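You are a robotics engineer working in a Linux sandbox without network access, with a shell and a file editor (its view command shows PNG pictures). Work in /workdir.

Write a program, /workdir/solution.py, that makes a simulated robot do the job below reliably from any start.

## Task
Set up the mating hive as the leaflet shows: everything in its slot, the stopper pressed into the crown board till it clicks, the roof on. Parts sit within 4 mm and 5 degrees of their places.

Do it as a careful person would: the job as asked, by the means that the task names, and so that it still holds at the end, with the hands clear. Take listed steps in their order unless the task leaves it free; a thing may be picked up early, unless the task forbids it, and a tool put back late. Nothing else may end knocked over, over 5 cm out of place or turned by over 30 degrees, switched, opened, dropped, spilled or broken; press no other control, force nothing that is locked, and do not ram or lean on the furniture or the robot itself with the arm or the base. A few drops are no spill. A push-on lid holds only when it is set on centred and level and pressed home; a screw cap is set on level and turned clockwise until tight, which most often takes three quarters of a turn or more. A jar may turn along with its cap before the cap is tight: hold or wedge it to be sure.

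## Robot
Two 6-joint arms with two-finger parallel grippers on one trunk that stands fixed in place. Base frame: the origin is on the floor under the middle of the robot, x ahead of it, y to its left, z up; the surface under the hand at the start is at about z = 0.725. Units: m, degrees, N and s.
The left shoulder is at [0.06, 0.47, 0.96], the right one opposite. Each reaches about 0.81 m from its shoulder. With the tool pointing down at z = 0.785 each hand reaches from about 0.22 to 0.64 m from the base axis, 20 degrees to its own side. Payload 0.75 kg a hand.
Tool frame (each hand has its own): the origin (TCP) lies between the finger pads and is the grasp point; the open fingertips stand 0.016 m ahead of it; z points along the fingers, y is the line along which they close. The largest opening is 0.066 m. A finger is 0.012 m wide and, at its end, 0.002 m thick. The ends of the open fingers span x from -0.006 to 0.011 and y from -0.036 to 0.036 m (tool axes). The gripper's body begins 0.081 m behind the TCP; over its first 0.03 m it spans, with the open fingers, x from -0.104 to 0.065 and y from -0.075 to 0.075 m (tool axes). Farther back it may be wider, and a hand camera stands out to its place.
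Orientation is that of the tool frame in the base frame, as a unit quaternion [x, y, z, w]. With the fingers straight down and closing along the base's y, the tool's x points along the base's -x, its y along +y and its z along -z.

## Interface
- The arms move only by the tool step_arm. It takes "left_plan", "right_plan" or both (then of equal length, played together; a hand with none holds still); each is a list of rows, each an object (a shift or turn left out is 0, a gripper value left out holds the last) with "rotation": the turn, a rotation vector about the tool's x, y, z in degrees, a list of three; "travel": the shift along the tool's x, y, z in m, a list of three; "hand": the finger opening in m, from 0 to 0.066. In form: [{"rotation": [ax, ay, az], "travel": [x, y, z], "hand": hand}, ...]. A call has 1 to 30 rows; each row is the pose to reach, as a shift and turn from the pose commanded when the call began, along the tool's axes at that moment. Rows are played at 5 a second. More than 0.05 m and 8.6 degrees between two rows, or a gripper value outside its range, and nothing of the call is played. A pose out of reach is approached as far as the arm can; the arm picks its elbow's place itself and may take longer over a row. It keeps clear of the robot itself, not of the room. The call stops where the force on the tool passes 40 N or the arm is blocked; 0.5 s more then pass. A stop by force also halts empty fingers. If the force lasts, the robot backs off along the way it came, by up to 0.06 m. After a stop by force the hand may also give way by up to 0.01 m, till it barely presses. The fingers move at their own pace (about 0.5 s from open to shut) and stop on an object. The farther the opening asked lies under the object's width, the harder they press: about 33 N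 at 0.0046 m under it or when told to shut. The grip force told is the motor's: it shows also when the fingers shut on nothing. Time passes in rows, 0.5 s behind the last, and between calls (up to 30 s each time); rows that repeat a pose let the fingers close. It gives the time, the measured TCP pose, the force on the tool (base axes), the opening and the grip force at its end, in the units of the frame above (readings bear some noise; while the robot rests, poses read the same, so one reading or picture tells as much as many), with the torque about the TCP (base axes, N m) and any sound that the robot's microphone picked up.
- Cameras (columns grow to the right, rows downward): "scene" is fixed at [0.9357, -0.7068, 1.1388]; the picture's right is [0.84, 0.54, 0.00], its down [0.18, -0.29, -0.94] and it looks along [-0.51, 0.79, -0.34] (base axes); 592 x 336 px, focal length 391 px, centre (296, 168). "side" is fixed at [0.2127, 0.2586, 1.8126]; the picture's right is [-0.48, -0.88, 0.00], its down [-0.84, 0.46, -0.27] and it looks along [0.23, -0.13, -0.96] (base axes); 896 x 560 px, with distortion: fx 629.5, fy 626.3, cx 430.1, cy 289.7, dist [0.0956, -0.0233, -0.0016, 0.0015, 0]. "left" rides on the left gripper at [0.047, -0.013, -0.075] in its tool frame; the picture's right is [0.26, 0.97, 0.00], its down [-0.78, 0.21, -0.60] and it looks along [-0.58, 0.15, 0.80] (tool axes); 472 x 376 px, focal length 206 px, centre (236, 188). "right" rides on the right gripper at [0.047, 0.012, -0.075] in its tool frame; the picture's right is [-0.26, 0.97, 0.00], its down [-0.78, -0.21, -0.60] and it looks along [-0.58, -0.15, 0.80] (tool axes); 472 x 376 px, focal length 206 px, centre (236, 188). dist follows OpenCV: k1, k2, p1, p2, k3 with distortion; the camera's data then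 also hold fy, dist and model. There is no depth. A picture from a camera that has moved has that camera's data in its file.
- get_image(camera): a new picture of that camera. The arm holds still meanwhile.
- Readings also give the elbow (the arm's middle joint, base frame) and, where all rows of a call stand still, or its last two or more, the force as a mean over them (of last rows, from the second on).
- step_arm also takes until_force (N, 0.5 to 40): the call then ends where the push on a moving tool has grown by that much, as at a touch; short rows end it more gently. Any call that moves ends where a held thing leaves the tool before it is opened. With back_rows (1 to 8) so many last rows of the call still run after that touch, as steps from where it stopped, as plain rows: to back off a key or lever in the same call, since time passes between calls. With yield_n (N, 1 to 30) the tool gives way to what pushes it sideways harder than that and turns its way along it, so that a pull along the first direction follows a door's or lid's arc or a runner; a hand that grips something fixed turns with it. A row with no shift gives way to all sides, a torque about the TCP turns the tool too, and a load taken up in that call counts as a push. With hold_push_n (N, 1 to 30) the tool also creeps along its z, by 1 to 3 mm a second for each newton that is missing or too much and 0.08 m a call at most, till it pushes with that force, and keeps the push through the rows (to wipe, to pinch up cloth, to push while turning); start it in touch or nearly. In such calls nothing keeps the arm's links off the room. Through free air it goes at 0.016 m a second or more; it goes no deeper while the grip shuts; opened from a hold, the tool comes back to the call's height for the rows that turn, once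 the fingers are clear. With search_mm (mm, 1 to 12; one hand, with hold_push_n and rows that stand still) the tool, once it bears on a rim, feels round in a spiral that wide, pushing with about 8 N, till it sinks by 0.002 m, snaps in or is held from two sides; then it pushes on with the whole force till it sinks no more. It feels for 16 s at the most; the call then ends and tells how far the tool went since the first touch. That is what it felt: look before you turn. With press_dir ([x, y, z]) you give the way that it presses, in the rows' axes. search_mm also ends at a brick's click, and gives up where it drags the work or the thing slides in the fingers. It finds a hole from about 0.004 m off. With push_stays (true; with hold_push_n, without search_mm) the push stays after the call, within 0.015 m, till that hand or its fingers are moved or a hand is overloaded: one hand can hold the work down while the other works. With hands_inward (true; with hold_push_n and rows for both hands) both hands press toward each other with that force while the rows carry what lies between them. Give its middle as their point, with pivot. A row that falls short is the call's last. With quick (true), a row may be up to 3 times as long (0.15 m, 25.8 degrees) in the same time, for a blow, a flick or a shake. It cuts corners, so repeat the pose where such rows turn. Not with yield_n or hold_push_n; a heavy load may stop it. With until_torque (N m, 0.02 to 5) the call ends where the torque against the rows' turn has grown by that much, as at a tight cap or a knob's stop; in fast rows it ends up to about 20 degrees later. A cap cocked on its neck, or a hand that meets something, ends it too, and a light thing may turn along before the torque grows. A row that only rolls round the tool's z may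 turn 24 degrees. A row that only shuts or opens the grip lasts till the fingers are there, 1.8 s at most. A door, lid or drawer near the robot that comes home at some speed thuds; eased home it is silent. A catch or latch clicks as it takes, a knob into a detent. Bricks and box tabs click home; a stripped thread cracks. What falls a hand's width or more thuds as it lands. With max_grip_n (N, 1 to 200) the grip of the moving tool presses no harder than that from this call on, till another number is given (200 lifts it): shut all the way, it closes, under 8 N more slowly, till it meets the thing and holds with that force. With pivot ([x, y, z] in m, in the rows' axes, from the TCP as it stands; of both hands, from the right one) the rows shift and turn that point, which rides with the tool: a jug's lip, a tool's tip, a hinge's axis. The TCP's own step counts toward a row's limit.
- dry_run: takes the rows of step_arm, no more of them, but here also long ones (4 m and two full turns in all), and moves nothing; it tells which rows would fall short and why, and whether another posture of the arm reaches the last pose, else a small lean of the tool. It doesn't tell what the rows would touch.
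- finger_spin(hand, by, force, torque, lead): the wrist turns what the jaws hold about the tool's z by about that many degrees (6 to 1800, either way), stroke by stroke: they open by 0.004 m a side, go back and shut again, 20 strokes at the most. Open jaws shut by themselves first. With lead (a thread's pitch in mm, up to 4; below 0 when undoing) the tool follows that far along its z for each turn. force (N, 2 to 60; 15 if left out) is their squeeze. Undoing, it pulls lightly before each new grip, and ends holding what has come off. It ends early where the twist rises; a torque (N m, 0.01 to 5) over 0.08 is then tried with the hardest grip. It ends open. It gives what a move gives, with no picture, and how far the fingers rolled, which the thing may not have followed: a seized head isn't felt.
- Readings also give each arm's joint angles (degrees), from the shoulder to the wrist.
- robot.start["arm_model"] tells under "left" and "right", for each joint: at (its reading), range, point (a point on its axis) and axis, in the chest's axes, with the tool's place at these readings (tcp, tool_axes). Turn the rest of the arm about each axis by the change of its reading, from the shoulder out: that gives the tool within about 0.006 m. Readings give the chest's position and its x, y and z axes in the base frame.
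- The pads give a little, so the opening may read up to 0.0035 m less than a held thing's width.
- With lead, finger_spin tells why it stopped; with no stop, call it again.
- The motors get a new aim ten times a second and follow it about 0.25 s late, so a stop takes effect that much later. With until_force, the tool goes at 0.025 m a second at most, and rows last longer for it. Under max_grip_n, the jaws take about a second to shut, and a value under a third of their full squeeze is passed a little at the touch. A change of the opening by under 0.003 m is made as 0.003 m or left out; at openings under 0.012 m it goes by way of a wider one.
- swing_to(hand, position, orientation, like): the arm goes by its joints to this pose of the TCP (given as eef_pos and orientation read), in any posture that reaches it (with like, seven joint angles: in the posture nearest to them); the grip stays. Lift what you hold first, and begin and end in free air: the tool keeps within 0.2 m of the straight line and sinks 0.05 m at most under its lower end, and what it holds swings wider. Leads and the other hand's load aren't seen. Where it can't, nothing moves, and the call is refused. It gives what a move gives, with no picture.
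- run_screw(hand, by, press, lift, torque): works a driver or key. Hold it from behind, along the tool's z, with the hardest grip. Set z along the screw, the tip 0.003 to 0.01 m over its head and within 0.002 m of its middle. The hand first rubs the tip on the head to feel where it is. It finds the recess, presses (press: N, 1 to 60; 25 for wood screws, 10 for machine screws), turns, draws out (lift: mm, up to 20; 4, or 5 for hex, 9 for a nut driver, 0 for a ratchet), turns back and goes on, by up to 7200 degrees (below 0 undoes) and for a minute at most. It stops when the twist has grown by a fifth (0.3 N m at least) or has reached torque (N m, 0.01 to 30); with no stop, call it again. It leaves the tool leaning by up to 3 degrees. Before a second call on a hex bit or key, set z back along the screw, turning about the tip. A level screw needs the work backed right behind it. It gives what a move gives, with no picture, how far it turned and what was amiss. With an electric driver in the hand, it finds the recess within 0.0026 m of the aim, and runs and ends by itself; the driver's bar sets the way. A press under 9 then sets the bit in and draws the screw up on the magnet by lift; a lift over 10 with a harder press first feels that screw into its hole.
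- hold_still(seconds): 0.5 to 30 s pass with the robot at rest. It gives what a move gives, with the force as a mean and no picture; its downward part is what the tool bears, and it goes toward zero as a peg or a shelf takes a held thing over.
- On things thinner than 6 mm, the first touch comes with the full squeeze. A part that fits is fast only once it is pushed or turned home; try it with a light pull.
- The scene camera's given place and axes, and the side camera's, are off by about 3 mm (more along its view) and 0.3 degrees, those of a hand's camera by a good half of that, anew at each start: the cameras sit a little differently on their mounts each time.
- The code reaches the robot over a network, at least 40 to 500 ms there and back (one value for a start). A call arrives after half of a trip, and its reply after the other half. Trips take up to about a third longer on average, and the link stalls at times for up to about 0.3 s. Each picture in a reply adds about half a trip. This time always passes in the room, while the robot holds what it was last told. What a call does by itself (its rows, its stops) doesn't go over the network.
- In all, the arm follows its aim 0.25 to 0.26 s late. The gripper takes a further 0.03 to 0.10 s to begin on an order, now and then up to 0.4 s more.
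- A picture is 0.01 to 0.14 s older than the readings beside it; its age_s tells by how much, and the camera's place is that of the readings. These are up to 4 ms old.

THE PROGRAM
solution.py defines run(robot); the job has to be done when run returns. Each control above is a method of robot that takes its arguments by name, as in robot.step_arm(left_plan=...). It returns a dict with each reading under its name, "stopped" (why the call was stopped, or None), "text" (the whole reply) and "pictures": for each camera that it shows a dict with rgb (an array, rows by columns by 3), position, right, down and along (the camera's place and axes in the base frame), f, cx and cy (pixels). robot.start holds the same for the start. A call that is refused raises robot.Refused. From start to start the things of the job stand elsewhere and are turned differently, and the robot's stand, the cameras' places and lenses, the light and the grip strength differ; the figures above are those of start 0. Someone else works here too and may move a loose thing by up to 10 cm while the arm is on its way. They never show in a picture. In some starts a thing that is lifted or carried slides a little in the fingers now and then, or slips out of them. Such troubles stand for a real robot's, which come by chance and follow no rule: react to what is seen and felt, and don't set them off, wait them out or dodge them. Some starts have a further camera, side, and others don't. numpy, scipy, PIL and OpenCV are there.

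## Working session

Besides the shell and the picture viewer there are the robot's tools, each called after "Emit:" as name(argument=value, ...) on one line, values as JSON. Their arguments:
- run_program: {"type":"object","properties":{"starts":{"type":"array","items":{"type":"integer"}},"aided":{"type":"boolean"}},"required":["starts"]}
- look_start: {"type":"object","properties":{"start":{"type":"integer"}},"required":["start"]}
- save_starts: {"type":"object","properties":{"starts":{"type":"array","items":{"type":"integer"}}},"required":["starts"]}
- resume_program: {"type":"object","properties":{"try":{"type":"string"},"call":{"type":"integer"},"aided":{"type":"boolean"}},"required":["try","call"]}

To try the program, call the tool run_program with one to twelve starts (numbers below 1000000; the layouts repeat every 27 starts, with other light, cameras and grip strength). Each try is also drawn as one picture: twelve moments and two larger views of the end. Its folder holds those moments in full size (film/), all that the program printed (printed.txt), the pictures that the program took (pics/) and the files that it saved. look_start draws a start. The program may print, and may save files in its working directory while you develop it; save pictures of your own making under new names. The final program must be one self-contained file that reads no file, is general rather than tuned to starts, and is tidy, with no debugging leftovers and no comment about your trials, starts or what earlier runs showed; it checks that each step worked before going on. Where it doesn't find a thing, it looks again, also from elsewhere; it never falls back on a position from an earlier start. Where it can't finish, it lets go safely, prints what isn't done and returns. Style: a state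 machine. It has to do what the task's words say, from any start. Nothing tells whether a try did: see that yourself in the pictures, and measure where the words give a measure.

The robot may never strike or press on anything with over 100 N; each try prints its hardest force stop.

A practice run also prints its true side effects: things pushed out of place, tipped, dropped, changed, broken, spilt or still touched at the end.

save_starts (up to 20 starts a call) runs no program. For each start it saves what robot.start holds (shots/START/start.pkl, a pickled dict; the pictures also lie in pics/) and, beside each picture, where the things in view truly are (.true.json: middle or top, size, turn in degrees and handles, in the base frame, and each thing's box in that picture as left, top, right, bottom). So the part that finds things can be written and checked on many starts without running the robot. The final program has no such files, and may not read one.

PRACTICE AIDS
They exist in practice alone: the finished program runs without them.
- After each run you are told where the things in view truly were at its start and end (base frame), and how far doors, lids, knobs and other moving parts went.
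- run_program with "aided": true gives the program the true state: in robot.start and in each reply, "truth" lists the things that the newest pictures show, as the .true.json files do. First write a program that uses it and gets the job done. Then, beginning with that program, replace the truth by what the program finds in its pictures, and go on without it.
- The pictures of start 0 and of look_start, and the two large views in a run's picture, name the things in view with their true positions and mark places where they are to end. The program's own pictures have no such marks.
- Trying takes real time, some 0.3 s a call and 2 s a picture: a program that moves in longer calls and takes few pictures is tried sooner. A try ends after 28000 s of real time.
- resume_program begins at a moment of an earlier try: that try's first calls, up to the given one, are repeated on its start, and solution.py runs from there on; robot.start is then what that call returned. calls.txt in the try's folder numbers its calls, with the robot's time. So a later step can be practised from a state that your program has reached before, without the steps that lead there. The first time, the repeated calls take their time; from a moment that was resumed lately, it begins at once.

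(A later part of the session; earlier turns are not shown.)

```bash
cd /workdir/dev; cat src/a_*.py src/b_*.py
```

```text
"""Sets up the mating hive as its leaflet shows.

The hand cameras find every thing by fitting the edges of its known shape. A Kalman filter
holds the poses of the things together with the errors of the arms' joint readings. A state
machine stands the hive within reach, then picks, seats and checks each part in its turn.
"""
import math
from collections import Counter, namedtuple
from itertools import product

import cv2
import numpy as np
from scipy.sparse.csgraph import dijkstra
from scipy.spatial.transform import Rotation

MM = 0.001
TABLE = 0.725
EYE = np.eye(4)


# ------------------------------------------------------------------ geometry

def unit(v):
    v = np.asarray(v, float)
    return v / (np.linalg.norm(v, axis=-1, keepdims=True) + 1e-12)


def pose(p=(0, 0, 0), R=None):
    T = np.eye(4)
    T[:3, 3] = p
    if R is not None:
        T[:3, :3] = R
    return T


def shift(x=0, y=0, z=0):
    """A translation given in mm."""
    return pose((x * MM, y * MM, z * MM))


def turn(axis, degrees):
    return pose(R=cv2.Rodrigues(unit(axis) * math.radians(degrees))[0])


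def rx(degrees):
    return turn((1, 0, 0), degrees)


def ry(degrees):
    return turn((0, 1, 0), degrees)


def rz(degrees):
    return turn((0, 0, 1), degrees)


def inv(T):
    out = np.zeros_like(T)
    out[..., :3, :3] = np.swapaxes(T[..., :3, :3], -1, -2)
    out[..., :3, 3:] = -out[..., :3, :3] @ T[..., :3, 3:]
    out[..., 3, 3] = 1
    return out


def apply(T, points):
    return np.asarray(points) @ np.swapaxes(T[..., :3, :3], -1, -2) + (T[:3, 3] if T.ndim == 2 else T[..., None, :3, 3])


def step_pose(step):
    """The pose for a step: a shift in m, then a rotation vector in radians."""
    return pose(step[:3], cv2.Rodrigues(np.array(step[3:], float))[0])


def step_poses(steps):
    """step_pose for many steps at once."""
    out = np.tile(EYE, (len(steps), 1, 1))
    out[:, :3, :3], out[:, :3, 3] = Rotation.from_rotvec(steps[:, 3:]).as_matrix(), steps[:, :3]
    return out


def step_between(A, B):
    D = inv(A) @ B
    return np.r_[D[:3, 3], cv2.Rodrigues(D[:3, :3])[0].ravel()]


def angle_between(A, B):
    return math.degrees(np.linalg.norm(step_between(A, B)[3:]))


def adjoint(T):
    """Carries a small step from the axes of T to those that T is given in."""
    R = T[:3, :3]
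    return np.block([[R, np.cross(T[:3, 3], R.T).T], [np.zeros((3, 3)), R]])


def spread(x, y, z, about_x, about_y, about_z):
    """Standard deviations of a pose, from mm and degrees."""
    return np.diag([x * MM, y * MM, z * MM, *np.radians([about_x, about_y, about_z])])


def camera_pose(picture):
    u, _, v = np.linalg.svd(np.array([picture["right"], picture["down"], picture["along"]], float).T)
    return pose(picture["position"], u @ v)


CORNERS = np.array([(x, y, z) for x in (-1, 1) for y in (-1, 1) for z in (-1, 1)], float)


class Boxes:
    """Oriented boxes: a pose and three half sizes each."""

    def __init__(self, poses, halves):
        self.poses, self.halves = np.reshape(poses, (-1, 4, 4)), np.reshape(halves, (-1, 3))

    @classmethod
    def of(cls, spans):
        """From rows (x0, x1, y0, y1, z0, z1) in mm."""
        spans = np.array([s[:6] for s in spans], float).reshape(-1, 3, 2) * MM
        return cls([pose(c) for c in spans.mean(2)], np.ptp(spans, axis=2) / 2)

    def __add__(self, other):
        return Boxes(np.vstack([self.poses, other.poses]), np.vstack([self.halves, other.halves]))

    def moved(self, T):
        return Boxes(T @ self.poses, self.halves)

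    def corners(self):
        return apply(self.poses, CORNERS * self.halves[:, None])

    def gaps(self, poses, others, far=0.04):
        """The least gap to the others, up to far, with these boxes at each of the poses."""
        placed = np.reshape(poses, (-1, 1, 4, 4)) @ self.poses
        out = np.full(len(placed), far)
        back = inv(others.poses)
        radius = np.linalg.norm(self.halves, axis=1)
        for first in range(0, len(placed), 100):
            mine = placed[first:first + 100]
            local = np.abs(apply(back, mine[..., :3, 3].reshape(-1, 3))) - others.halves[:, None]
            near = np.linalg.norm(np.maximum(local, 0), axis=2).reshape(len(back), len(mine), -1) < radius + far
            b, n, a = np.nonzero(near)
            np.minimum.at(out, n + first, separation(back[b] @ mine[n, a], others.halves[b], self.halves[a]))
        return out

    def hide(self, origins, targets):
        """Whether a box lies between each origin and its target."""
        back = inv(self.poses)
        a, b = apply(back, origins), apply(back, targets)
        d = np.where(np.abs(b - a) < 1e-9, 1e-9, b - a)
        one, two = (-self.halves[:, None] - a) / d, (self.halves[:, None] - a) / d
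        enter, leave = np.minimum(one, two).max(2), np.maximum(one, two).min(2)
        return ((enter < leave) & (leave > 0) & (enter < 0.98)).any(0)


def separation(T, a, b):
    """Separating axis gaps between boxes a at the origin and boxes b at the poses T."""
    R, t = T[:, :3, :3], T[:, :3, 3]
    A = np.abs(R)
    best = np.maximum((np.abs(t) - a - (A * b[:, None]).sum(2)).max(1),
                      (np.abs((R * t[:, :, None]).sum(1)) - b - (A * a[:, :, None]).sum(1)).max(1))
    for i in range(3):
        j, k = (i + 1) % 3, (i + 2) % 3
        apart = np.abs(t[:, k, None] * R[:, j] - t[:, j, None] * R[:, k])
        reach = (a[:, j, None] * A[:, k] + a[:, k, None] * A[:, j]
                 + np.roll(b, -1, 1) * np.roll(A[:, i], -2, 1) + np.roll(b, -2, 1) * np.roll(A[:, i], -1, 1))
        length = np.sqrt(np.maximum(1 - R[:, i] ** 2, 1e-9))
        best = np.maximum(best, np.where(length > 0.05, (apart - reach) / length, -1).max(1))
    return best


# ------------------------------------------------------------------ the robot's build

UPPER_ARM = np.array([0.06, 0, 0.3])
FOREARM, WRIST_TO_TOOL = 0.3, 0.1997
JOINT_AXES = np.eye(3)[[2, 1, 1, 2, 1, 2]]
JOINT_OFFSETS = np.array([(0, 0, 0), (0, 0, 0), UPPER_ARM, (0, 0, FOREARM), (0, 0, 0), (0, 0, 0)])
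JOINT_LOW = np.array([-120, -85, 20, -125, 8, -174])
JOINT_HIGH = np.array([120, 71.5, 160, 125, 125, 174])
LEEWAY_SCALE = np.array([1, 3, 1, 1, 1.5, 1.5])
DOWN = ry(180)

# Cross sections of a finger in mm: tool z, x from and to, inner and outer face.
FINGER = np.array([(16, -1, 8, 0, 2.5), (-5, -8, 13, 0.5, 9), (-30, -19, 20, 2, 17),
                   (-45, -25, 26, 3, 26), (-55, -25, 26, 3.5, 27), (-81, -22, 18, 4, 26)])
PALM = Boxes.of([(-29, 29, -77, 77, -112, -74), (0, 66, -29, 29, -112, -69),
                 (-105, 0, -33, 33, -150, -77), (-45, 45, -40, 40, -200, -112)])
FOREARM_BOX = Boxes.of([(-40, 40, -45, 45, -40, 320)])
UPPER_ARM_BOX = Boxes.of([(-40, 80, -55, 55, 0, 330)])
TRUNK = Boxes.of([(-150, 176, -650, 650, 700, 842), (-30, 150, -560, -380, 842, 890), (-30, 150, 380, 560, 842, 890)])
TABLE_TOP = Boxes.of([(0, 1500, -1000, 1000, 600, TABLE / MM)])


def links(shoulder, q):
    """The frames of the six joints and of the tool, for one set of joint angles (degrees) or many."""
    q = np.radians(q)
    frames, T = [], pose(shoulder)
    for k, (offset, axis) in enumerate(zip(JOINT_OFFSETS, JOINT_AXES)):
        a, b = (0, 1) if axis[2] else (2, 0)
        joint = np.zeros((*q.shape[:-1], 4, 4)) + pose(offset)
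        joint[..., a, a] = joint[..., b, b] = np.cos(q[..., k])
        joint[..., b, a], joint[..., a, b] = np.sin(q[..., k]), -np.sin(q[..., k])
        T = T @ joint
        frames.append(T)
    return np.stack(frames + [T @ pose((0, 0, WRIST_TO_TOOL))], -3)


def jacobian(shoulder, q):
    """The step of the tool for a radian at each joint."""
    frames = inv(links(shoulder, q)[-1]) @ links(shoulder, q)[:-1]
    axes = (frames[:, :3, :3] @ JOINT_AXES[:, :, None])[:, :, 0]
    return np.c_[np.cross(frames[:, :3, 3], axes), axes].T


def joints_for(shoulder, T):
    """Joint angles with the elbow up and the wrist bent down, for one tool pose or many."""
    R = T[..., :3, :3]
    w = T[..., :3, 3] - R[..., 2] * WRIST_TO_TOOL - shoulder
    upper, far = np.linalg.norm(UPPER_ARM), np.linalg.norm(w, axis=-1)
    lean = np.arctan2(np.hypot(w[..., 0], w[..., 1]), w[..., 2])
    waist = np.arctan2(w[..., 1], w[..., 0])
    split = (upper ** 2 - FOREARM ** 2) / far
    lift = lean - np.arccos(np.clip((far + split) / (2 * upper), -1, 1)) - math.atan2(UPPER_ARM[0], UPPER_ARM[2])
    pitch = lean + np.arccos(np.clip((far - split) / (2 * FOREARM), -1, 1))
    c, s, cp, sp = (f(a)[..., None] for a in (waist, pitch) for f in (np.cos, np.sin))
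    ahead, y = c * R[..., 0, :] + s * R[..., 1, :], c * R[..., 1, :] - s * R[..., 0, :]
    x, z = cp * ahead - sp * R[..., 2, :], sp * ahead + cp * R[..., 2, :]
    return np.degrees(np.stack([waist, lift, pitch - lift, np.arctan2(y[..., 2], x[..., 2]),
                                np.arccos(np.clip(z[..., 2], -1, 1)), np.arctan2(z[..., 1], -z[..., 0])], -1))


def leeway(shoulder, T):
    """Roughly the degrees left to the nearest joint limit; below zero where the pose is out of reach."""
    q = joints_for(shoulder, T)
    far = np.linalg.norm(T[..., :3, 3] - T[..., :3, 2] * WRIST_TO_TOOL - shoulder, axis=-1)
    beyond = np.maximum(far - np.linalg.norm(UPPER_ARM) - FOREARM, 0) / MM
    return (np.minimum(q - JOINT_LOW, JOINT_HIGH - q) * LEEWAY_SCALE).min(-1) - beyond


def finger_section(z):
    return [np.interp(-z, -FINGER[:, 0], FINGER[:, k]) for k in range(1, 5)]


def gripper(opening):
    """The boxes of a gripper in its tool frame."""
    cuts, spans = (16, 12, 7, 1, -6, -17, -32, -81), []
    for ahead, behind in zip(cuts, cuts[1:]):
        x0, x1, _, outer = finger_section(max(behind + 1, -55))
        inner = finger_section(ahead)[2]
        spans += [(x0, x1, s * (opening / 2 / MM + inner), s * (opening / 2 / MM + outer), behind, ahead) for s in (1, -1)]
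    return Boxes.of(spans) + PALM


def finger_hulls(opening):
    """Convex pieces of both fingers in the tool frame, eight corners each."""
    rings = np.array([[[(x, s * (opening / 2 / MM + y), z) for x in (x0, x1) for y in (y0, y1)]
                       for z, x0, x1, y0, y1 in FINGER] for s in (1, -1)]) * MM
    return np.concatenate([rings[:, :-1], rings[:, 1:]], 2).reshape(-1, 8, 3)


# ------------------------------------------------------------------ the things

# Brightness, redness and blueness (see features) of each material beyond those of the table,
# on faces that look up and on faces that look sideways.
COLOURS = {
    "table": ((0, 0, 0), (0, 0, 0)),
    "yellow": ((0.58, 0.12, -0.7), (0.3, 0.28, -1.05)),
    "pine": ((0.37, 0.19, -0.35), (0.25, 0.28, -0.5)),
    "ply": ((0.47, 0.28, -0.48), (0.1, 0.38, -0.6)),
    "beech": ((0.33, 0.3, -0.44), (0, 0.36, -0.55)),
    "walnut": ((0, 0.29, -0.37), (-0.2, 0.39, -0.57)),
    "cream": ((0.55, 0.11, -0.25), (0.28, 0.23, -0.42)),
    "comb": ((0.1, 0.45, -0.87), (0.02, 0.45, -0.87)),
    "cork": ((0.44, 0.28, -0.47), (0.05, 0.34, -0.53)),
    "white": ((0.63, 0.04, -0.03), (0.36, 0.08, -0.14)),
    "paper": ((0.65, 0.04, -0.04), (0.6, 0.04, -0.04)),
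    "fondant": ((0.35, 0.07, -0.24), (0.35, 0.07, -0.24)),
    "green": ((0.15, -0.45, -0.22), (-0.18, -0.35, -0.3)),
    "red": ((0.25, 1.16, -0.56), (0.05, 1.23, -0.63)),
    "teal": ((0.06, -0.43, 0.18), (-0.21, -0.36, 0.11)),
    "dark": ((-0.32, 0.13, -0.17), (-0.36, 0.16, -0.24)),
    "hole": ((-0.09, 0.09, -0.11), (-0.09, 0.09, -0.11)),
}
TABLE_LOOK = np.array([2.72, -0.04, 0.03])
LOOKS = TABLE_LOOK + np.array(list(COLOURS.values()))
GLARING = TABLE_LOOK[0] + 0.22
MATERIAL = {name: i for i, name in enumerate(COLOURS)}
HUE_DOUBT = np.array([{"table": 0.5, "dark": 0.9, "hole": 0.8}.get(name, 0.15) for name in COLOURS])


def outermost(points):
    """The few points that span most of the convex hull."""
    ways = np.vstack([CORNERS * weights for weights in ((1, 1, 1), (4, 1, 1), (1, 4, 1), (1, 1, 4))])
    return points[np.unique((points @ ways.T).argmax(0))]


class Shape:
    """A solid of boxes (x0, x1, y0, y1, z0, z1, material) and upright cones
    (r0, r1, z0, z1, material), given in mm, with points along its edges."""
    STEP = 2.5 * MM

    def __init__(self, boxes, cones=(), solid=None):
        spans = np.array([b[:6] for b in boxes], float).reshape(-1, 3, 2) * MM
        self.lo, self.hi = spans.min(2), spans.max(2)
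        self.material = np.array([MATERIAL[b[6]] for b in boxes], int)
        self.cones = [(*np.array(c[:4]) * MM, MATERIAL[c[4]]) for c in cones]
        self.solid = Boxes.of(solid or boxes)
        points, ways = (np.vstack(x) for x in zip(*self.edges()))
        first = np.sort(np.unique(points.round(4), axis=0, return_index=True)[1])
        self.points, self.ways = points[first], ways[first]
        self.low, self.high = self.points.min(0), self.points.max(0)
        self.middle = (self.low + self.high) / 2
        self.materials = {*self.material, *(c[4] for c in self.cones)} - {MATERIAL["dark"], MATERIAL["hole"]}
        self.hull = outermost(self.points if cones and not boxes else self.solid.corners().reshape(-1, 3))

    def edges(self):
        axes = np.eye(3)
        for lo, hi in zip(self.lo, self.hi):
            for a in range(3):
                n = int((hi[a] - lo[a]) / self.STEP + 0.5)
                u, v = axes[(a + 1) % 3], axes[(a + 2) % 3]
                for corner in (0 * u, u, v, u + v):
                    p = lo + (hi - lo) * (corner + np.outer((np.arange(n) + 0.5) / max(n, 1), axes[a]))
                    around = np.sort([self.filling(p + 2e-5 * w) for w in (u + v, u - v, v - u, -u - v)], 0)
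                    count = (around > 0).sum(0)
                    keep = (count % 2 == 1) | ((count == 2) & (around[2] != around[3]))
                    yield p[keep], np.tile(axes[a], (keep.sum(), 1))
        out = np.array([rz(a)[:3, 0] for a in range(0, 360, 5)])
        for r0, r1, z0, z1, _ in self.cones:
            foot, top = r0 * out + z0 * axes[2], r1 * out + z1 * axes[2]
            for rim in (foot, top):
                yield rim[::2], np.cross(axes[2], out[::2])
            for z in np.arange(z0 + self.STEP, z1, self.STEP):
                yield foot + (top - foot) * (z - z0) / (z1 - z0), unit(top - foot)

    def filling(self, p):
        inside = np.all((p[:, None] > self.lo) & (p[:, None] < self.hi), 2)
        return (inside * self.material).max(1, initial=0)

    def cast(self, o, d):
        """Which of the unit rays d from o hit, and distance, material and normal for these."""
        r = 1 / np.where(np.abs(d) < 1e-9, 1e-9, d)
        a, b = (self.low - MM - o) * r, (self.high + MM - o) * r
        near = np.flatnonzero(np.maximum(np.minimum(a, b).max(1), 0) < np.maximum(a, b).min(1))
        d, r = d[near], r[near].astype(np.float32)
        far, material, normal = np.full(len(d), np.inf), np.zeros(len(d), int), np.zeros((len(d), 3))
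        if len(self.lo) and len(d):
            lo, hi = (self.lo - o).astype(np.float32), (self.hi - o).astype(np.float32)
            ends = [(lo[:, k] * r[:, k, None], hi[:, k] * r[:, k, None]) for k in range(3)]
            enter = [np.minimum(*e) for e in ends]
            first = np.maximum(np.maximum(enter[0], enter[1]), enter[2])
            last = np.minimum(np.minimum(np.maximum(*ends[0]), np.maximum(*ends[1])), np.maximum(*ends[2]))
            first = np.where((first < last) & (first > 0), first, np.inf)
            box, rows = first.argmin(1), np.arange(len(d))
            axis = np.argmax([e[rows, box] for e in enter], 0)
            far[:], material[:] = first[rows, box], self.material[box]
            normal[rows, axis] = -np.sign(d[rows, axis])
        for r0, r1, z0, z1, stuff in self.cones if len(d) else ():
            slope = (r1 - r0) / (z1 - z0)
            radius = r0 + slope * (o[2] - z0)
            A = d[:, 0] ** 2 + d[:, 1] ** 2 - (slope * d[:, 2]) ** 2
            B = d[:, :2] @ o[:2] - radius * slope * d[:, 2]
            root = B * B - A * (o[:2] @ o[:2] - radius ** 2)
            wall = (-B - np.sqrt(np.maximum(root, 0))) / np.where(np.abs(A) < 1e-9, 1e-9, A)
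            p = o + d * wall[:, None]
            hits = [(wall, (root > 0) & (p[:, 2] > z0) & (p[:, 2] < z1), unit(p * [1, 1, 0]))]
            for rim, z, sign in ((r0, z0, -1), (r1, z1, 1)):
                cap = (z - o[2]) * r[:, 2]
                inside = np.linalg.norm(o[:2] + d[:, :2] * cap[:, None], axis=1) < rim
                hits.append((cap, inside, np.tile([0, 0, sign], (len(d), 1))))
            for distance, hit, n in hits:
                hit = hit & (distance > 0) & (distance < far)
                far[hit], material[hit], normal[hit] = distance[hit], stuff, n[hit]
        return near, far, material, normal


def both(box, axis):
    """A box and its mirror image along the axis."""
    return [box, tuple(-v if i // 2 == axis else v for i, v in enumerate(box))]


FRAME_SLOTS = (-85, -50, -15, 20)
RACK_SLOTS = (-84, -40, 4, 48)
RACK_END_SLOT = 90
PORCH = -40


def hive_shape():
    walls = both((-119, 119, 60, 66, 0, 118, "yellow"), 1) + both((113, 119, -60, 60, 0, 118, "yellow"), 0)
    liner = both((105, 113, -60, 60, 0, 112, "pine"), 0) + [(-105, 105, -52, 52, 0, 12, "pine")]
    for box in ((-105, 43, 52, 60, 0, 102), (49, 105, 52, 60, 0, 112), (49, 54, 47, 52, 0, 100)):
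        liner += both((*box, "pine"), 1)
    ends = [-105] + [x + side for x in FRAME_SLOTS for side in (-10, 10)] + [43]
    for x0, x1 in zip(ends[::2], ends[1::2]):
        liner += both((x0, x1, 52, 60, 102, 112, "pine"), 1)
    porch = (both((26, 32, -71.4, -66, 12, 44, "pine"), 0) + both((19, 32, -75.3, -71.4, 12, 44, "pine"), 0)
             + [(-36, 36, -88, -66, 4, 12, "pine"), (-16, 16, -66.1, -66, 14, 25.5, "dark")])
    return Shape(walls + liner + [(x0 + PORCH, x1 + PORCH, *rest) for x0, x1, *rest in porch])


def rack_shape():
    rails = [(x + side * 10.2, x + side * 15.4) for x in RACK_SLOTS for side in (1, -1)]
    rails += [(RACK_END_SLOT + side * 3, RACK_END_SLOT + side * 8.6) for side in (1, -1)]
    return Shape([(-107, 107, -60, 60, 0, 12, "walnut")] + [(*x, -57, 57, 12, 26, "walnut") for x in rails])


def slide_shape():
    body = [(-25, 25, 0, 3.4, 0, 56, "red"), (-8, 8, -18, 0, 39, 56, "red")]
    return Shape(body + [(k * 4.5 - 1, k * 4.5 + 1, -0.05, 3.45, 3.5, 16, "dark") for k in range(-3, 4)], solid=body)


HIVE, RACK, SLIDE = hive_shape(), rack_shape(), slide_shape()
EXCLUDER = Shape([(-2, 2, -59, 59, 0, 98, "green")])
FEEDER = Shape(both((21.5, 24.5, -51, 51, 0, 97, "white"), 0) + both((-21.5, 21.5, 48, 51, 0, 97, "white"), 1)
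               + [(-21.5, 21.5, -4, 4, 62, 97, "white"), (-21.5, 21.5, -48, 48, 3, 62, "fondant"),
                  (-21.5, 21.5, -48, 48, 0, 3, "white")])
FRAME = Shape([(-9, 9, -59, 59, 79, 88, "cream"), (-8.9, 8.9, -41, 41, 6, 79, "comb"), (-9, 9, -41, 41, 0, 6, "cream")]
              + both((-9, 9, 41, 47, 0, 79, "cream"), 1), solid=[(-9, 9, -59, 59, 79, 88), (-9, 9, -47, 47, 0, 79)])
CROWN = Shape([(-112, 112, -59, 59, 0, 6, "ply")] + both((40, 95, -8.6, 8.6, 6, 23, "beech"), 0), [(12, 12, 6, 6.05, "hole")])
STOPPER = Shape([], [(11.5, 13.3, 0, 22, "cork")], solid=[(-12, 12, -12, 12, 0, 22)])
ROOF = Shape([(-126.3, 126.3, -73.3, 73.3, 0, 45.6, "teal"), (-44.5, 44.5, -9.7, 9.7, 45.6, 65.2, "beech")])
HOLDER = Shape([(-32.5, 32.5, -40, 40, 0, 11.5, "beech")] + both((2.7, 8.4, -37, 37, 11.5, 32, "beech"), 0))
LEAFLET = Shape([(-210, 210, 0, 3, 0, 297, "paper")])
```

```bash
cd /workdir/dev; cat src/c_*.py src/d_*.py
```

```text
# ------------------------------------------------------------------ what is known

class Node:
    """A frame that rides on its parent, or stands in the room if it has none."""

    def __init__(self, name, T=EYE, parent=None):
        self.name, self.T, self.parent, self.slot = name, T, parent, None

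    @property
    def world(self):
        return self.T if self.parent is None else self.parent.world @ self.T

    def rides_on(self, other):
        return self is other or (self.parent is not None and self.parent.rides_on(other))

    def state(self):
        return self.T

    def nudge(self, state, step):
        self.T = state @ step_pose(step)

    def basis(self):
        """The step of this frame for each of its uncertain quantities."""
        return np.eye(6)

    def sway(self, size):
        """The step of this frame in the room, as a function of all uncertain quantities."""
        M = np.zeros((6, size)) if self.parent is None else adjoint(inv(self.T)) @ self.parent.sway(size)
        M[:, self.slot] += self.basis()
        return M


class Belief:
    """The joint covariance of all nodes, six quantities each."""

    def __init__(self):
        self.nodes, self.cov = [], np.zeros((0, 0))

    def reset(self, node, doubt):
        if node.slot is None:
            node.slot = slice(len(self.cov), len(self.cov) + 6)
            self.nodes.append(node)
            self.cov = np.pad(self.cov, (0, 6))
        self.cov[node.slot, :] = self.cov[:, node.slot] = 0
        self.loosen(node, doubt)

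    def loosen(self, node, doubt):
        self.cov[node.slot, node.slot] += doubt @ doubt.T

    def relative(self, node, other):
        size = len(self.cov)
        return node.sway(size) - adjoint(inv(node.world) @ other.world) @ other.sway(size)

    def save(self):
        return [(n, n.parent, n.state()) for n in self.nodes], self.cov.copy()

    def restore(self, saved):
        for node, parent, state in saved[0]:
            node.parent = parent
            node.nudge(state, np.zeros(6))
        self.cov = saved[1].copy()


# ------------------------------------------------------------------ fitting shapes to pictures

def features(rgb):
    """Brightness and two colour ratios, on a logarithmic scale."""
    c = np.log(np.asarray(rgb, np.float32) + 12)
    r, g, b = c[..., 0], c[..., 1], c[..., 2]
    return np.stack([(r + g) * 0.3, (r - g) * 1.2, b - (r + g) / 2], -1)


def colour_fit(seen, expected):
    """1 where the hue and saturation seen agree with those expected, falling to 0."""
    c, e = seen[..., 1:], expected[..., 1:]
    strength = (e * e).sum(-1)
    scale = np.clip((c * e).sum(-1) / (strength + 1e-6), 0.55, 1.35)
    off = ((c - scale[..., None] * e) ** 2).sum(-1)
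    return 1 / (1 + (off / (0.02 + 0.03 * strength)) ** 2)


def sample(image, uv):
    uv = uv.astype(np.float32)
    return cv2.remap(image, uv[..., 0], uv[..., 1], cv2.INTER_LINEAR, borderMode=cv2.BORDER_REPLICATE)


def cast(things, o, d):
    """Distance, material and normal of what each ray meets first."""
    far, material, normal = np.full(len(d), np.inf), np.zeros(len(d), int), np.tile([0.0, 0, 1], (len(d), 1))
    for thing in things:
        T = thing.world
        R = T[:3, :3]
        rays, distance, stuff, n = thing.shape.cast((o - T[:3, 3]) @ R, d @ R)
        nearer = distance < far[rays]
        rays = rays[nearer]
        far[rays], material[rays], normal[rays] = distance[nearer], stuff[nearer], n[nearer] @ R.T
    return far, material, normal


class Picture:
    def __init__(self, data, camera):
        self.camera, self.rgb = camera, data["rgb"]
        self.f = np.array([data["f"], data.get("fy", data["f"])])
        self.centre = np.array([data["cx"], data["cy"]]) - 0.5
        self.distortion = data.get("dist")
        self.size = np.array(self.rgb.shape[1::-1])
        self.soft = cv2.GaussianBlur(self.rgb.astype(np.float32), (0, 0), 0.6)
        self.features = features(self.soft)
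        self.hidden = np.zeros(self.rgb.shape[:2], np.uint8)

    def project(self, points):
        local = apply(inv(self.camera.world), points)
        u = local[..., :2] / np.maximum(local[..., 2:], MM)
        if self.distortion is not None:
            k1, k2, p1, p2 = self.distortion[:4]
            x, y = u[..., 0], u[..., 1]
            r2 = np.minimum(x * x + y * y, 2)
            g = 1 + k1 * r2 + k2 * r2 * r2
            u = np.stack([x * g + 2 * p1 * x * y + p2 * (r2 + 2 * x * x), y * g + p1 * (r2 + 2 * y * y) + 2 * p2 * x * y], -1)
        return u * self.f + self.centre

    def cover(self, hulls, margin, mask=None):
        """Marks the pixels behind convex bodies, given by their corners, as hidden."""
        mask = self.hidden if mask is None else mask
        depth = apply(inv(self.camera.world), hulls)[..., 2]
        for corners, ahead in zip(self.project(hulls), depth):
            if ahead.max() > 0.01:
                outline = cv2.convexHull(np.clip(corners, -3e4, 3e4).astype(np.int32))
                cv2.fillConvexPoly(mask, outline, 1)
                cv2.polylines(mask, [outline], True, 1, 2 * margin)

    def shows(self, uv, border=2):
        inside = np.all((uv >= border) & (uv <= self.size - 1 - border), -1)
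        at = np.clip(np.rint(uv), 0, self.size - 1).astype(int)
        return inside & (self.hidden[at[..., 1], at[..., 0]] == 0)


class Outline:
    """The visible edge points of one thing in one picture, with the look of both sides."""

    def __init__(self, picture, thing, scene, most=350):
        self.picture, self.thing = picture, thing
        T, eye = thing.world, picture.camera.world[:3, 3]
        points, ways = apply(T, thing.shape.points), thing.shape.ways @ T[:3, :3].T
        uv = picture.project(points)
        i = np.flatnonzero(picture.shows(uv) & ((points - eye) @ picture.camera.world[:3, 2] > 0.02))
        ray = unit(points[i] - eye)
        seen = cast(scene, eye, ray)[0] > np.linalg.norm(points[i] - eye, axis=1) - 0.4 * MM
        i, ray = i[seen], ray[seen]
        along = picture.project(points[i] + ways[i] * MM) - uv[i]
        normal = unit(along[:, ::-1] * [-1, 1])
        across = unit(np.cross(ray, ways[i]))
        across *= np.sign(((picture.project(points[i] + across * MM) - uv[i]) * normal).sum(1))[:, None]
        beside = unit(ray + across * np.array([0.25, -0.25, 2, -2])[:, None, None] / picture.f[0])
        far, material, facing = (x.reshape(4, len(i), *x.shape[1:]) for x in cast(scene, eye, beside.reshape(-1, 3)))
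        up = np.clip(facing[..., 2:], 0, 1)
        looks = LOOKS[material, 0] * up + LOOKS[material, 1] * (1 - up)
        contrast = np.linalg.norm(looks[0] - looks[1], axis=1)
        crease = (np.abs((facing[0] * facing[1]).sum(1)) < 0.5) | (np.ptp(np.minimum(far[:2], 9), axis=0) > 0.015)
        crowded = (np.linalg.norm(looks[:2] - looks[2:], axis=2) > 0.12) | ((facing[:2] * facing[2:]).sum(2) < 0.5)
        length = np.minimum(np.linalg.norm(along, axis=1) * Shape.STEP / MM / 3, 1)
        weight = np.where(contrast > 0.12, np.minimum(contrast / 0.5, 1), 0.25 * crease) * length * 0.35 ** crowded.sum(0)
        change = looks[0] - looks[1] + looks[2] - looks[3]
        k = np.flatnonzero(weight > 0.04)
        stride = max(1, len(k) / most)
        k = k[(np.arange(int(len(k) / stride)) * stride).astype(int)]
        self.points, self.normal, self.weight = thing.shape.points[i[k]], normal[k], weight[k] * stride
        self.looks, self.doubt = looks[2:, k], HUE_DOUBT[material[2:, k]]
        self.change, self.signed = unit(change[k]), np.linalg.norm(change[k], axis=1) > 0.24

    def profile(self, reach, pitch):
        """How much each place along each point's normal looks like that edge, and where it is."""
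        uv = self.picture.project(apply(self.thing.world, self.points))
        gap, count = int(round(1 / pitch)), int(math.ceil(reach / pitch))
        t = np.arange(-count - 2 * gap, count + 2 * gap + 1) * pitch
        at = uv[:, None] + t[:, None] * self.normal[:, None]
        seen, light = sample(self.picture.features, at), sample(self.picture.soft, at)
        glare = np.clip((light[..., 0] - 238) / 15, 0, 0.85)

        def aside(values, pixels):
            return values[:, (2 + pixels) * gap:values.shape[1] - (2 - pixels) * gap]

        change = aside(seen, 1) - aside(seen, -1)
        size = np.linalg.norm(change, axis=-1)
        agree = (change * self.change[:, None]).sum(-1) / (size + 1e-6)
        score = np.where(self.signed[:, None], np.clip(agree, 0, 1), 0.8) * size ** 2 / (size ** 2 + 0.006)
        for pixels, look, doubt in zip((2, -2), self.looks, self.doubt[..., None]):
            doubt = np.maximum(doubt, aside(glare, pixels) * (look[:, :1] > GLARING))
            score *= doubt + (1 - doubt) * colour_fit(aside(seen, pixels), look[:, None])
        slope = np.linalg.norm(aside(light, 1) - aside(light, -1), axis=-1)
        before, here, after = slope[:, :-2], slope[:, 1:-1], slope[:, 2:]
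        peak = np.pad((here >= before) & (here > after), ((0, 0), (1, 1)))
        fine = np.clip(0.5 * (before - after) / np.minimum(before - 2 * here + after, -1e-6), -0.5, 0.5)
        shown = self.picture.shows(at, 1)
        return score * peak * aside(shown, 2) * aside(shown, -2), aside(t[None], 0) + np.pad(fine, ((0, 0), (1, 1))) * pitch

    def jacobian(self):
        """Pixels along the normals for a step of the thing."""
        nearby = self.picture.project(apply(self.thing.world, self.points + np.eye(4, 3)[:, None] * 1e-4))
        slope = ((nearby[:3] - nearby[3]) * self.normal).sum(2).T * 1e4
        return np.c_[slope, np.cross(self.points, slope)]


class Fit:
    """Moves the nodes, within their uncertainty, till the things' edges fall on those seen."""
    TRUST = 0.25
    SHAKE = spread(0.15, 0.15, 0.25, 0.05, 0.05, 0.05)

    def __init__(self, belief, pictures, things, scene, tries=3, reach=60):
        self.belief, self.things, self.scene, self.reach = belief, things, scene, reach
        self.pairs = [(p, t) for p in pictures for t in things]
        self.start = [(node, node.state()) for node in belief.nodes]
        self.rng = np.random.default_rng(0)
        self.whiten()
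        self.z, self.cov = np.zeros(self.root.shape[1]), np.eye(self.root.shape[1])
        self.draw()
        results = []
        for z in self.guesses(tries):
            self.set(z)
            self.refine(3.5, 2.2, 1.5)
            self.refine(1.3, 1.0)
            results.append((self.judge(), self.z))
        self.set(max(results, key=lambda r: r[0])[1])
        self.refine(1.0, 0.8)
        self.merit = self.judge()

    def whiten(self):
        """Finds the few independent unit normal quantities that show in the pictures."""
        M = np.array([self.belief.relative(t, p.camera) for p, t in self.pairs])
        scaled = (M * np.array([1, 1, 1, 0.1, 0.1, 0.1])[:, None]).reshape(-1, M.shape[2])
        size, way = np.linalg.eigh(scaled @ self.belief.cov @ scaled.T)
        keep = size > 1e-10
        self.root = self.belief.cov @ scaled.T @ (way[:, keep] / np.sqrt(size[keep]))
        self.steps = dict(zip(self.pairs, M @ self.root))

    def set(self, z):
        self.z, x = z, self.root @ z
        for node, state in self.start:
            node.nudge(state, x[node.slot])

    def draw(self):
        self.lines = [o for o in (Outline(p, t, self.scene) for p, t in self.pairs) if len(o.points) > 2]
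        if self.lines:
            self.J = np.vstack([o.jacobian() @ self.steps[o.picture, o.thing] for o in self.lines])
            self.weight = np.concatenate([o.weight for o in self.lines])
            ends = np.cumsum([0] + [len(o.points) for o in self.lines])
            self.rows = [slice(a, b) for a, b in zip(ends, ends[1:])]

    def profiles(self, reach, pitch=1.0):
        return (np.vstack(x) for x in zip(*(o.profile(reach, pitch) for o in self.lines)))

    def guesses(self, tries, draws=500):
        """Distinct starting points, from random sets of likely edge matches."""
        if not self.lines:
            return [self.z]
        wander = np.linalg.norm(self.J, axis=1)
        reach = int(np.clip(2.5 * np.percentile(wander, 85) + 2, 4, self.reach))
        score, at = self.profiles(reach)
        odds = (score ** 2 * self.weight[:, None] * np.exp(-0.5 * (at / (1.5 * wander[:, None] + 1)) ** 2)).ravel()
        if odds.sum() <= 0:
            return [self.z]
        Z = [self.z[None]]
        for k in (2, 3, 4, 6):
            pick = self.rng.choice(len(odds), (draws, k), p=odds / odds.sum())
            A = self.J[pick // score.shape[1]]
            Z.append((A * np.linalg.solve(A @ A.transpose(0, 2, 1) + 0.7 * np.eye(k), at.ravel()[pick][..., None])).sum(1))
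        Z = np.vstack(Z)
        some = self.rng.permutation(len(score))[:300]
        J, weight = self.J[some], self.weight[some] * len(score) / len(some)
        score, at, rows = score[some].astype(np.float32), at[some], np.arange(len(some))
        apart = np.subtract.outer(*[np.arange(score.shape[1], dtype=np.float32)] * 2)
        for width in (2.5, 1.8, 1.2):
            near = score[:, None, :] * np.exp(-0.5 * (apart / width) ** 2)
            where = np.clip(np.rint(Z @ J.T) + reach, 0, 2 * reach).astype(int)
            value = near.max(2)[rows, where] * weight
            best = np.argsort(0.5 * (Z * Z).sum(1) - self.TRUST * value.sum(1))[:60]
            goal = at[rows, near.argmax(2)[rows, where[best]]]
            WJ = value[best][:, :, None] * J * self.TRUST / width
            Z = np.linalg.solve(WJ.transpose(0, 2, 1) @ J + np.eye(J.shape[1]), (WJ * goal[:, :, None]).sum(1)[..., None])[..., 0]
        out = []
        for z in Z:
            if len(out) < tries and all(np.average((J @ (z - y)) ** 2, weights=weight) > 4 for y in out):
                out.append(z)
        return out

    def matches(self, width):
        score, at = self.profiles(2.5 * width + 1, 0.5 if width < 2 else 1.0)
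        near = score * np.exp(-0.5 * (at / width) ** 2)
        rows, k = np.arange(len(near)), near.argmax(1)
        return near[rows, k] * self.weight, at[rows, k]

    def refine(self, *widths):
        self.draw()
        for width in widths if self.lines else ():
            value, goal = self.matches(width)
            self.stiffness = value * self.TRUST / (0.5 * width) ** 2
            WJ = self.J * self.stiffness[:, None]
            self.set(self.z + np.linalg.solve(WJ.T @ self.J + np.eye(len(self.z)), WJ.T @ goal - self.z))

    def judge(self):
        """Sets for each thing the edge length that should show, and the share of it that does."""
        self.due, found = dict.fromkeys(self.things, 0.0), dict.fromkeys(self.things, 0.0)
        if self.lines:
            value = self.matches(1.0)[0]
            for line, rows in zip(self.lines, self.rows):
                found[line.thing] += value[rows].sum()
                self.due[line.thing] += line.weight.sum()
        self.share = {t: found[t] / (self.due[t] + 1) for t in self.things}
        return self.TRUST * (sum(found.values()) - 0.3 * sum(self.due.values())) - 0.5 * self.z @ self.z

    def keep(self):
        """Narrows the belief by what was seen, allowing for small errors of shape and lens."""
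        gain = np.eye(len(self.z))
        for line, rows in zip(self.lines, self.rows) if self.lines else ():
            J, steps = line.jacobian(), self.steps[line.picture, line.thing]
            told = (J * self.stiffness[rows, None]).T @ J
            shake = adjoint(inv(line.thing.world) @ line.picture.camera.world) @ self.SHAKE
            gain += steps.T @ np.linalg.solve(np.eye(6) + told @ shake @ shake.T, told) @ steps
        self.belief.cov = self.belief.cov - self.root @ (np.eye(len(gain)) - np.linalg.inv(gain)) @ self.root.T


# ------------------------------------------------------------------ searching by colour

FIELD = np.array([(0.16, -0.62), (0.82, 0.62)])


def table_look(picture):
    """The features of the bare table in this picture."""
    x, y = np.meshgrid(np.linspace(0.25, 0.65, 50), np.linspace(-0.55, 0.55, 120))
    points = np.c_[x.ravel(), y.ravel(), np.full(x.size, TABLE)]
    uv = picture.project(points)
    seen = sample(picture.features, uv[None])[0][picture.shows(uv)]
    seen = seen[np.all(np.abs(seen - TABLE_LOOK) < (0.42, 0.17, 0.2), 1)]
    return np.median(seen, 0) if len(seen) > 100 else TABLE_LOOK


def likeness(picture, materials):
    """For each pixel, from 0 to 1, how much it looks like one of the materials."""
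    seen = picture.features - (table_look(picture) - TABLE_LOOK).astype(np.float32)
    best = np.zeros(seen.shape[:2], np.float32)
    for look in [*(x for m in materials for x in (*LOOKS[m], LOOKS[m].mean(0))), TABLE_LOOK]:
        strength = np.linalg.norm(look[1:] - TABLE_LOOK[1:])
        width = np.array([0.2, 0.06 + 0.12 * strength, 0.07 + 0.15 * strength], np.float32)
        like = 1 / (1 + (((seen - look.astype(np.float32)) / width) ** 2).sum(-1) / 4) ** 3
        if look is TABLE_LOOK:
            return best / (best + like + 0.08)
        best = np.maximum(best, like)


def look_alike(shape, materials):
    """Whether a shape shows any colour much like one of the materials. The leaflet shows them all."""
    return shape is LEAFLET or any(np.linalg.norm(LOOKS[a, 0, 1:] - LOOKS[b, 0, 1:]) < 0.45 for a in shape.materials for b in materials)


def scattered(places, scores, count, crowd):
    """The indices of the best places, but of no more than a crowd close together."""
    out = []
    for k in np.argsort(-scores)[:50 * count]:
        if len(out) < count and (np.linalg.norm(places[out] - places[k], axis=1) < 0.06).sum() < crowd:
            out.append(k)
    return out


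class Hunt:
    """Finds poses at which the outline of a convex body is filled with its colours, and no more."""
    WAYS = np.array([(math.cos(a), math.sin(a)) for a in np.arange(0.2, 2 * math.pi, math.pi / 6)], np.float32)

    def __init__(self, pictures, hull, materials, others, rng):
        self.hull, self.rng, self.views = hull, rng, []
        self.middle = (hull.min(0) + hull.max(0)) / 2
        for picture in pictures:
            covered, mistakable = picture.hidden.copy(), picture.hidden.copy()
            for other in others:
                for mask in (covered, mistakable)[:1 + look_alike(other.shape, materials)]:
                    picture.cover(apply(other.world, other.shape.hull)[None], 1, mask)
            like = likeness(picture, materials) * (mistakable == 0)
            shown = (covered == 0) | (like > 0.4)
            self.views.append((picture, np.pad((like - 0.4) * shown, 1), np.pad(shown, 1)))

    def score(self, poses):
        return self.measure(poses)[0]

    def fill(self, T):
        """How much the part of the body that shows, at a pose, has its colours."""
        _, inside, showing = self.measure(T[None])
        return (0.4 * showing + inside)[0] / (showing[0] + 0.1)

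    def measure(self, poses):
        total = np.zeros((3, len(poses)))
        for picture, like, shown in self.views:
            middle = apply(poses, self.middle[None])[:, 0]
            ahead = (middle - picture.camera.world[:3, 3]) @ picture.camera.world[:3, 2] > 0.08
            i = np.flatnonzero(ahead & (np.abs(picture.project(middle) - picture.size / 2) < picture.size * 0.6).all(1))
            uv = picture.project(apply(poses[i], self.hull)).astype(np.float32)
            rim = np.take_along_axis(uv, (uv @ self.WAYS.T).argmax(1)[..., None], 1)
            rim = np.concatenate([rim, (rim + np.roll(rim, 1, 1)) / 2, (rim + 3 * np.roll(rim, 1, 1)) / 4], 1)
            centre = rim.mean(1, keepdims=True)
            out = rim - centre
            band = unit(out) * (2 + 0.06 * np.linalg.norm(out, axis=2, keepdims=True))
            rings = np.stack([centre + out * 0.45, rim - band, rim + 1.3 * band])
            u, v = np.moveaxis(np.clip(rings + 1.5, 0, picture.size + 1).astype(int), -1, 0)
            colour = like[v, u].mean(2)
            inside, showing = (0.4, 0.6) @ colour[:2], (0.4, 0.6) @ shown[v[:2], u[:2]].mean(2)
            total[:, i] += inside - 0.8 * colour[2] * showing, inside, showing
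        return total

    def stand(self, places, turns):
        """Poses with the middle over x, y and the lowest corner at z."""
        poses = np.tile(EYE, (len(places), 1, 1))
        poses[:, :3, :3] = turns
        poses[:, :3, 3] = places - np.c_[(turns @ self.middle)[:, :2], (turns[:, 2] @ self.hull.T).min(1)]
        return poses

    def best(self, rests, tumbled=False, count=4, draws=7000):
        """The likeliest poses, resting on the table in one of the given ways or lying anyhow."""
        rng = self.rng
        places = np.c_[rng.uniform(*FIELD, (draws, 2)), np.full(draws, TABLE)]
        turns = Rotation.from_rotvec(rng.uniform(-math.pi, math.pi, (draws, 1)) * (0, 0, 1)).as_matrix()
        turns = turns @ np.array(rests)[rng.integers(len(rests), size=draws), :3, :3]
        return self.climb(places, turns, tumbled, count)

    def fallen(self, T, draws=15000):
        """The likeliest poses after a fall from the given one, on top of whatever was below."""
        rng, middle = self.rng, apply(T, self.middle)
        places = np.c_[middle[:2] + rng.normal(size=(draws, 2)) * 0.04, rng.uniform(TABLE, min(middle[2], TABLE + 0.14) + MM, draws)]
        turns = Rotation.from_rotvec(rng.normal(size=(draws, 3)) * rng.choice((0.1, 0.4, 1.5), (draws, 1))).as_matrix()
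        return self.climb(places, turns @ T[:3, :3], True, 4)

    def climb(self, places, turns, tumbled, count):
        rng = self.rng
        keep = scattered(places, self.score(self.stand(places, turns)), 40, 10)
        places, turns = places[keep], turns[keep]
        free = np.array([1, 1, tumbled, tumbled, tumbled, 1])
        for size in (1, 1, 0.5, 0.5, 0.25, 0.12) + (0.5, 0.25, 0.12) * tumbled:
            steps = rng.normal(size=(len(places), 30, 6)) * free * size * (0.014, 0.014, 0.008, 0.4, 0.4, 0.4)
            steps[:, 0] = 0
            near = (places[:, None] + steps[..., :3]).reshape(-1, 3)
            near[:, 2] = np.maximum(near[:, 2], TABLE)
            turned = Rotation.from_rotvec(steps[..., 3:].reshape(-1, 3)).as_matrix() @ np.repeat(turns, 30, 0)
            scores = self.score(self.stand(near, turned)).reshape(-1, 30)
            keep = scores.argmax(1) + 30 * np.arange(len(places))
            places, turns, scores = near[keep], turned[keep], scores.max(1)
        poses, out = self.stand(places, turns), []
        for k in np.argsort(-scores):
            if scores[k] > max(0.15, 0.45 * scores.max()) and not any(self.same(poses[k], poses[i]) for i in out):
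                out.append(k)
        return list(poses[out][scattered(places[out], scores[out], count, 2)])

    def same(self, A, B):
        apart = np.linalg.norm(apply(A, self.hull)[:, None] - apply(B, self.hull), axis=2)
        return apart.min(1).mean() < 0.008 + 0.06 * np.ptp(self.hull, axis=0).max()
```

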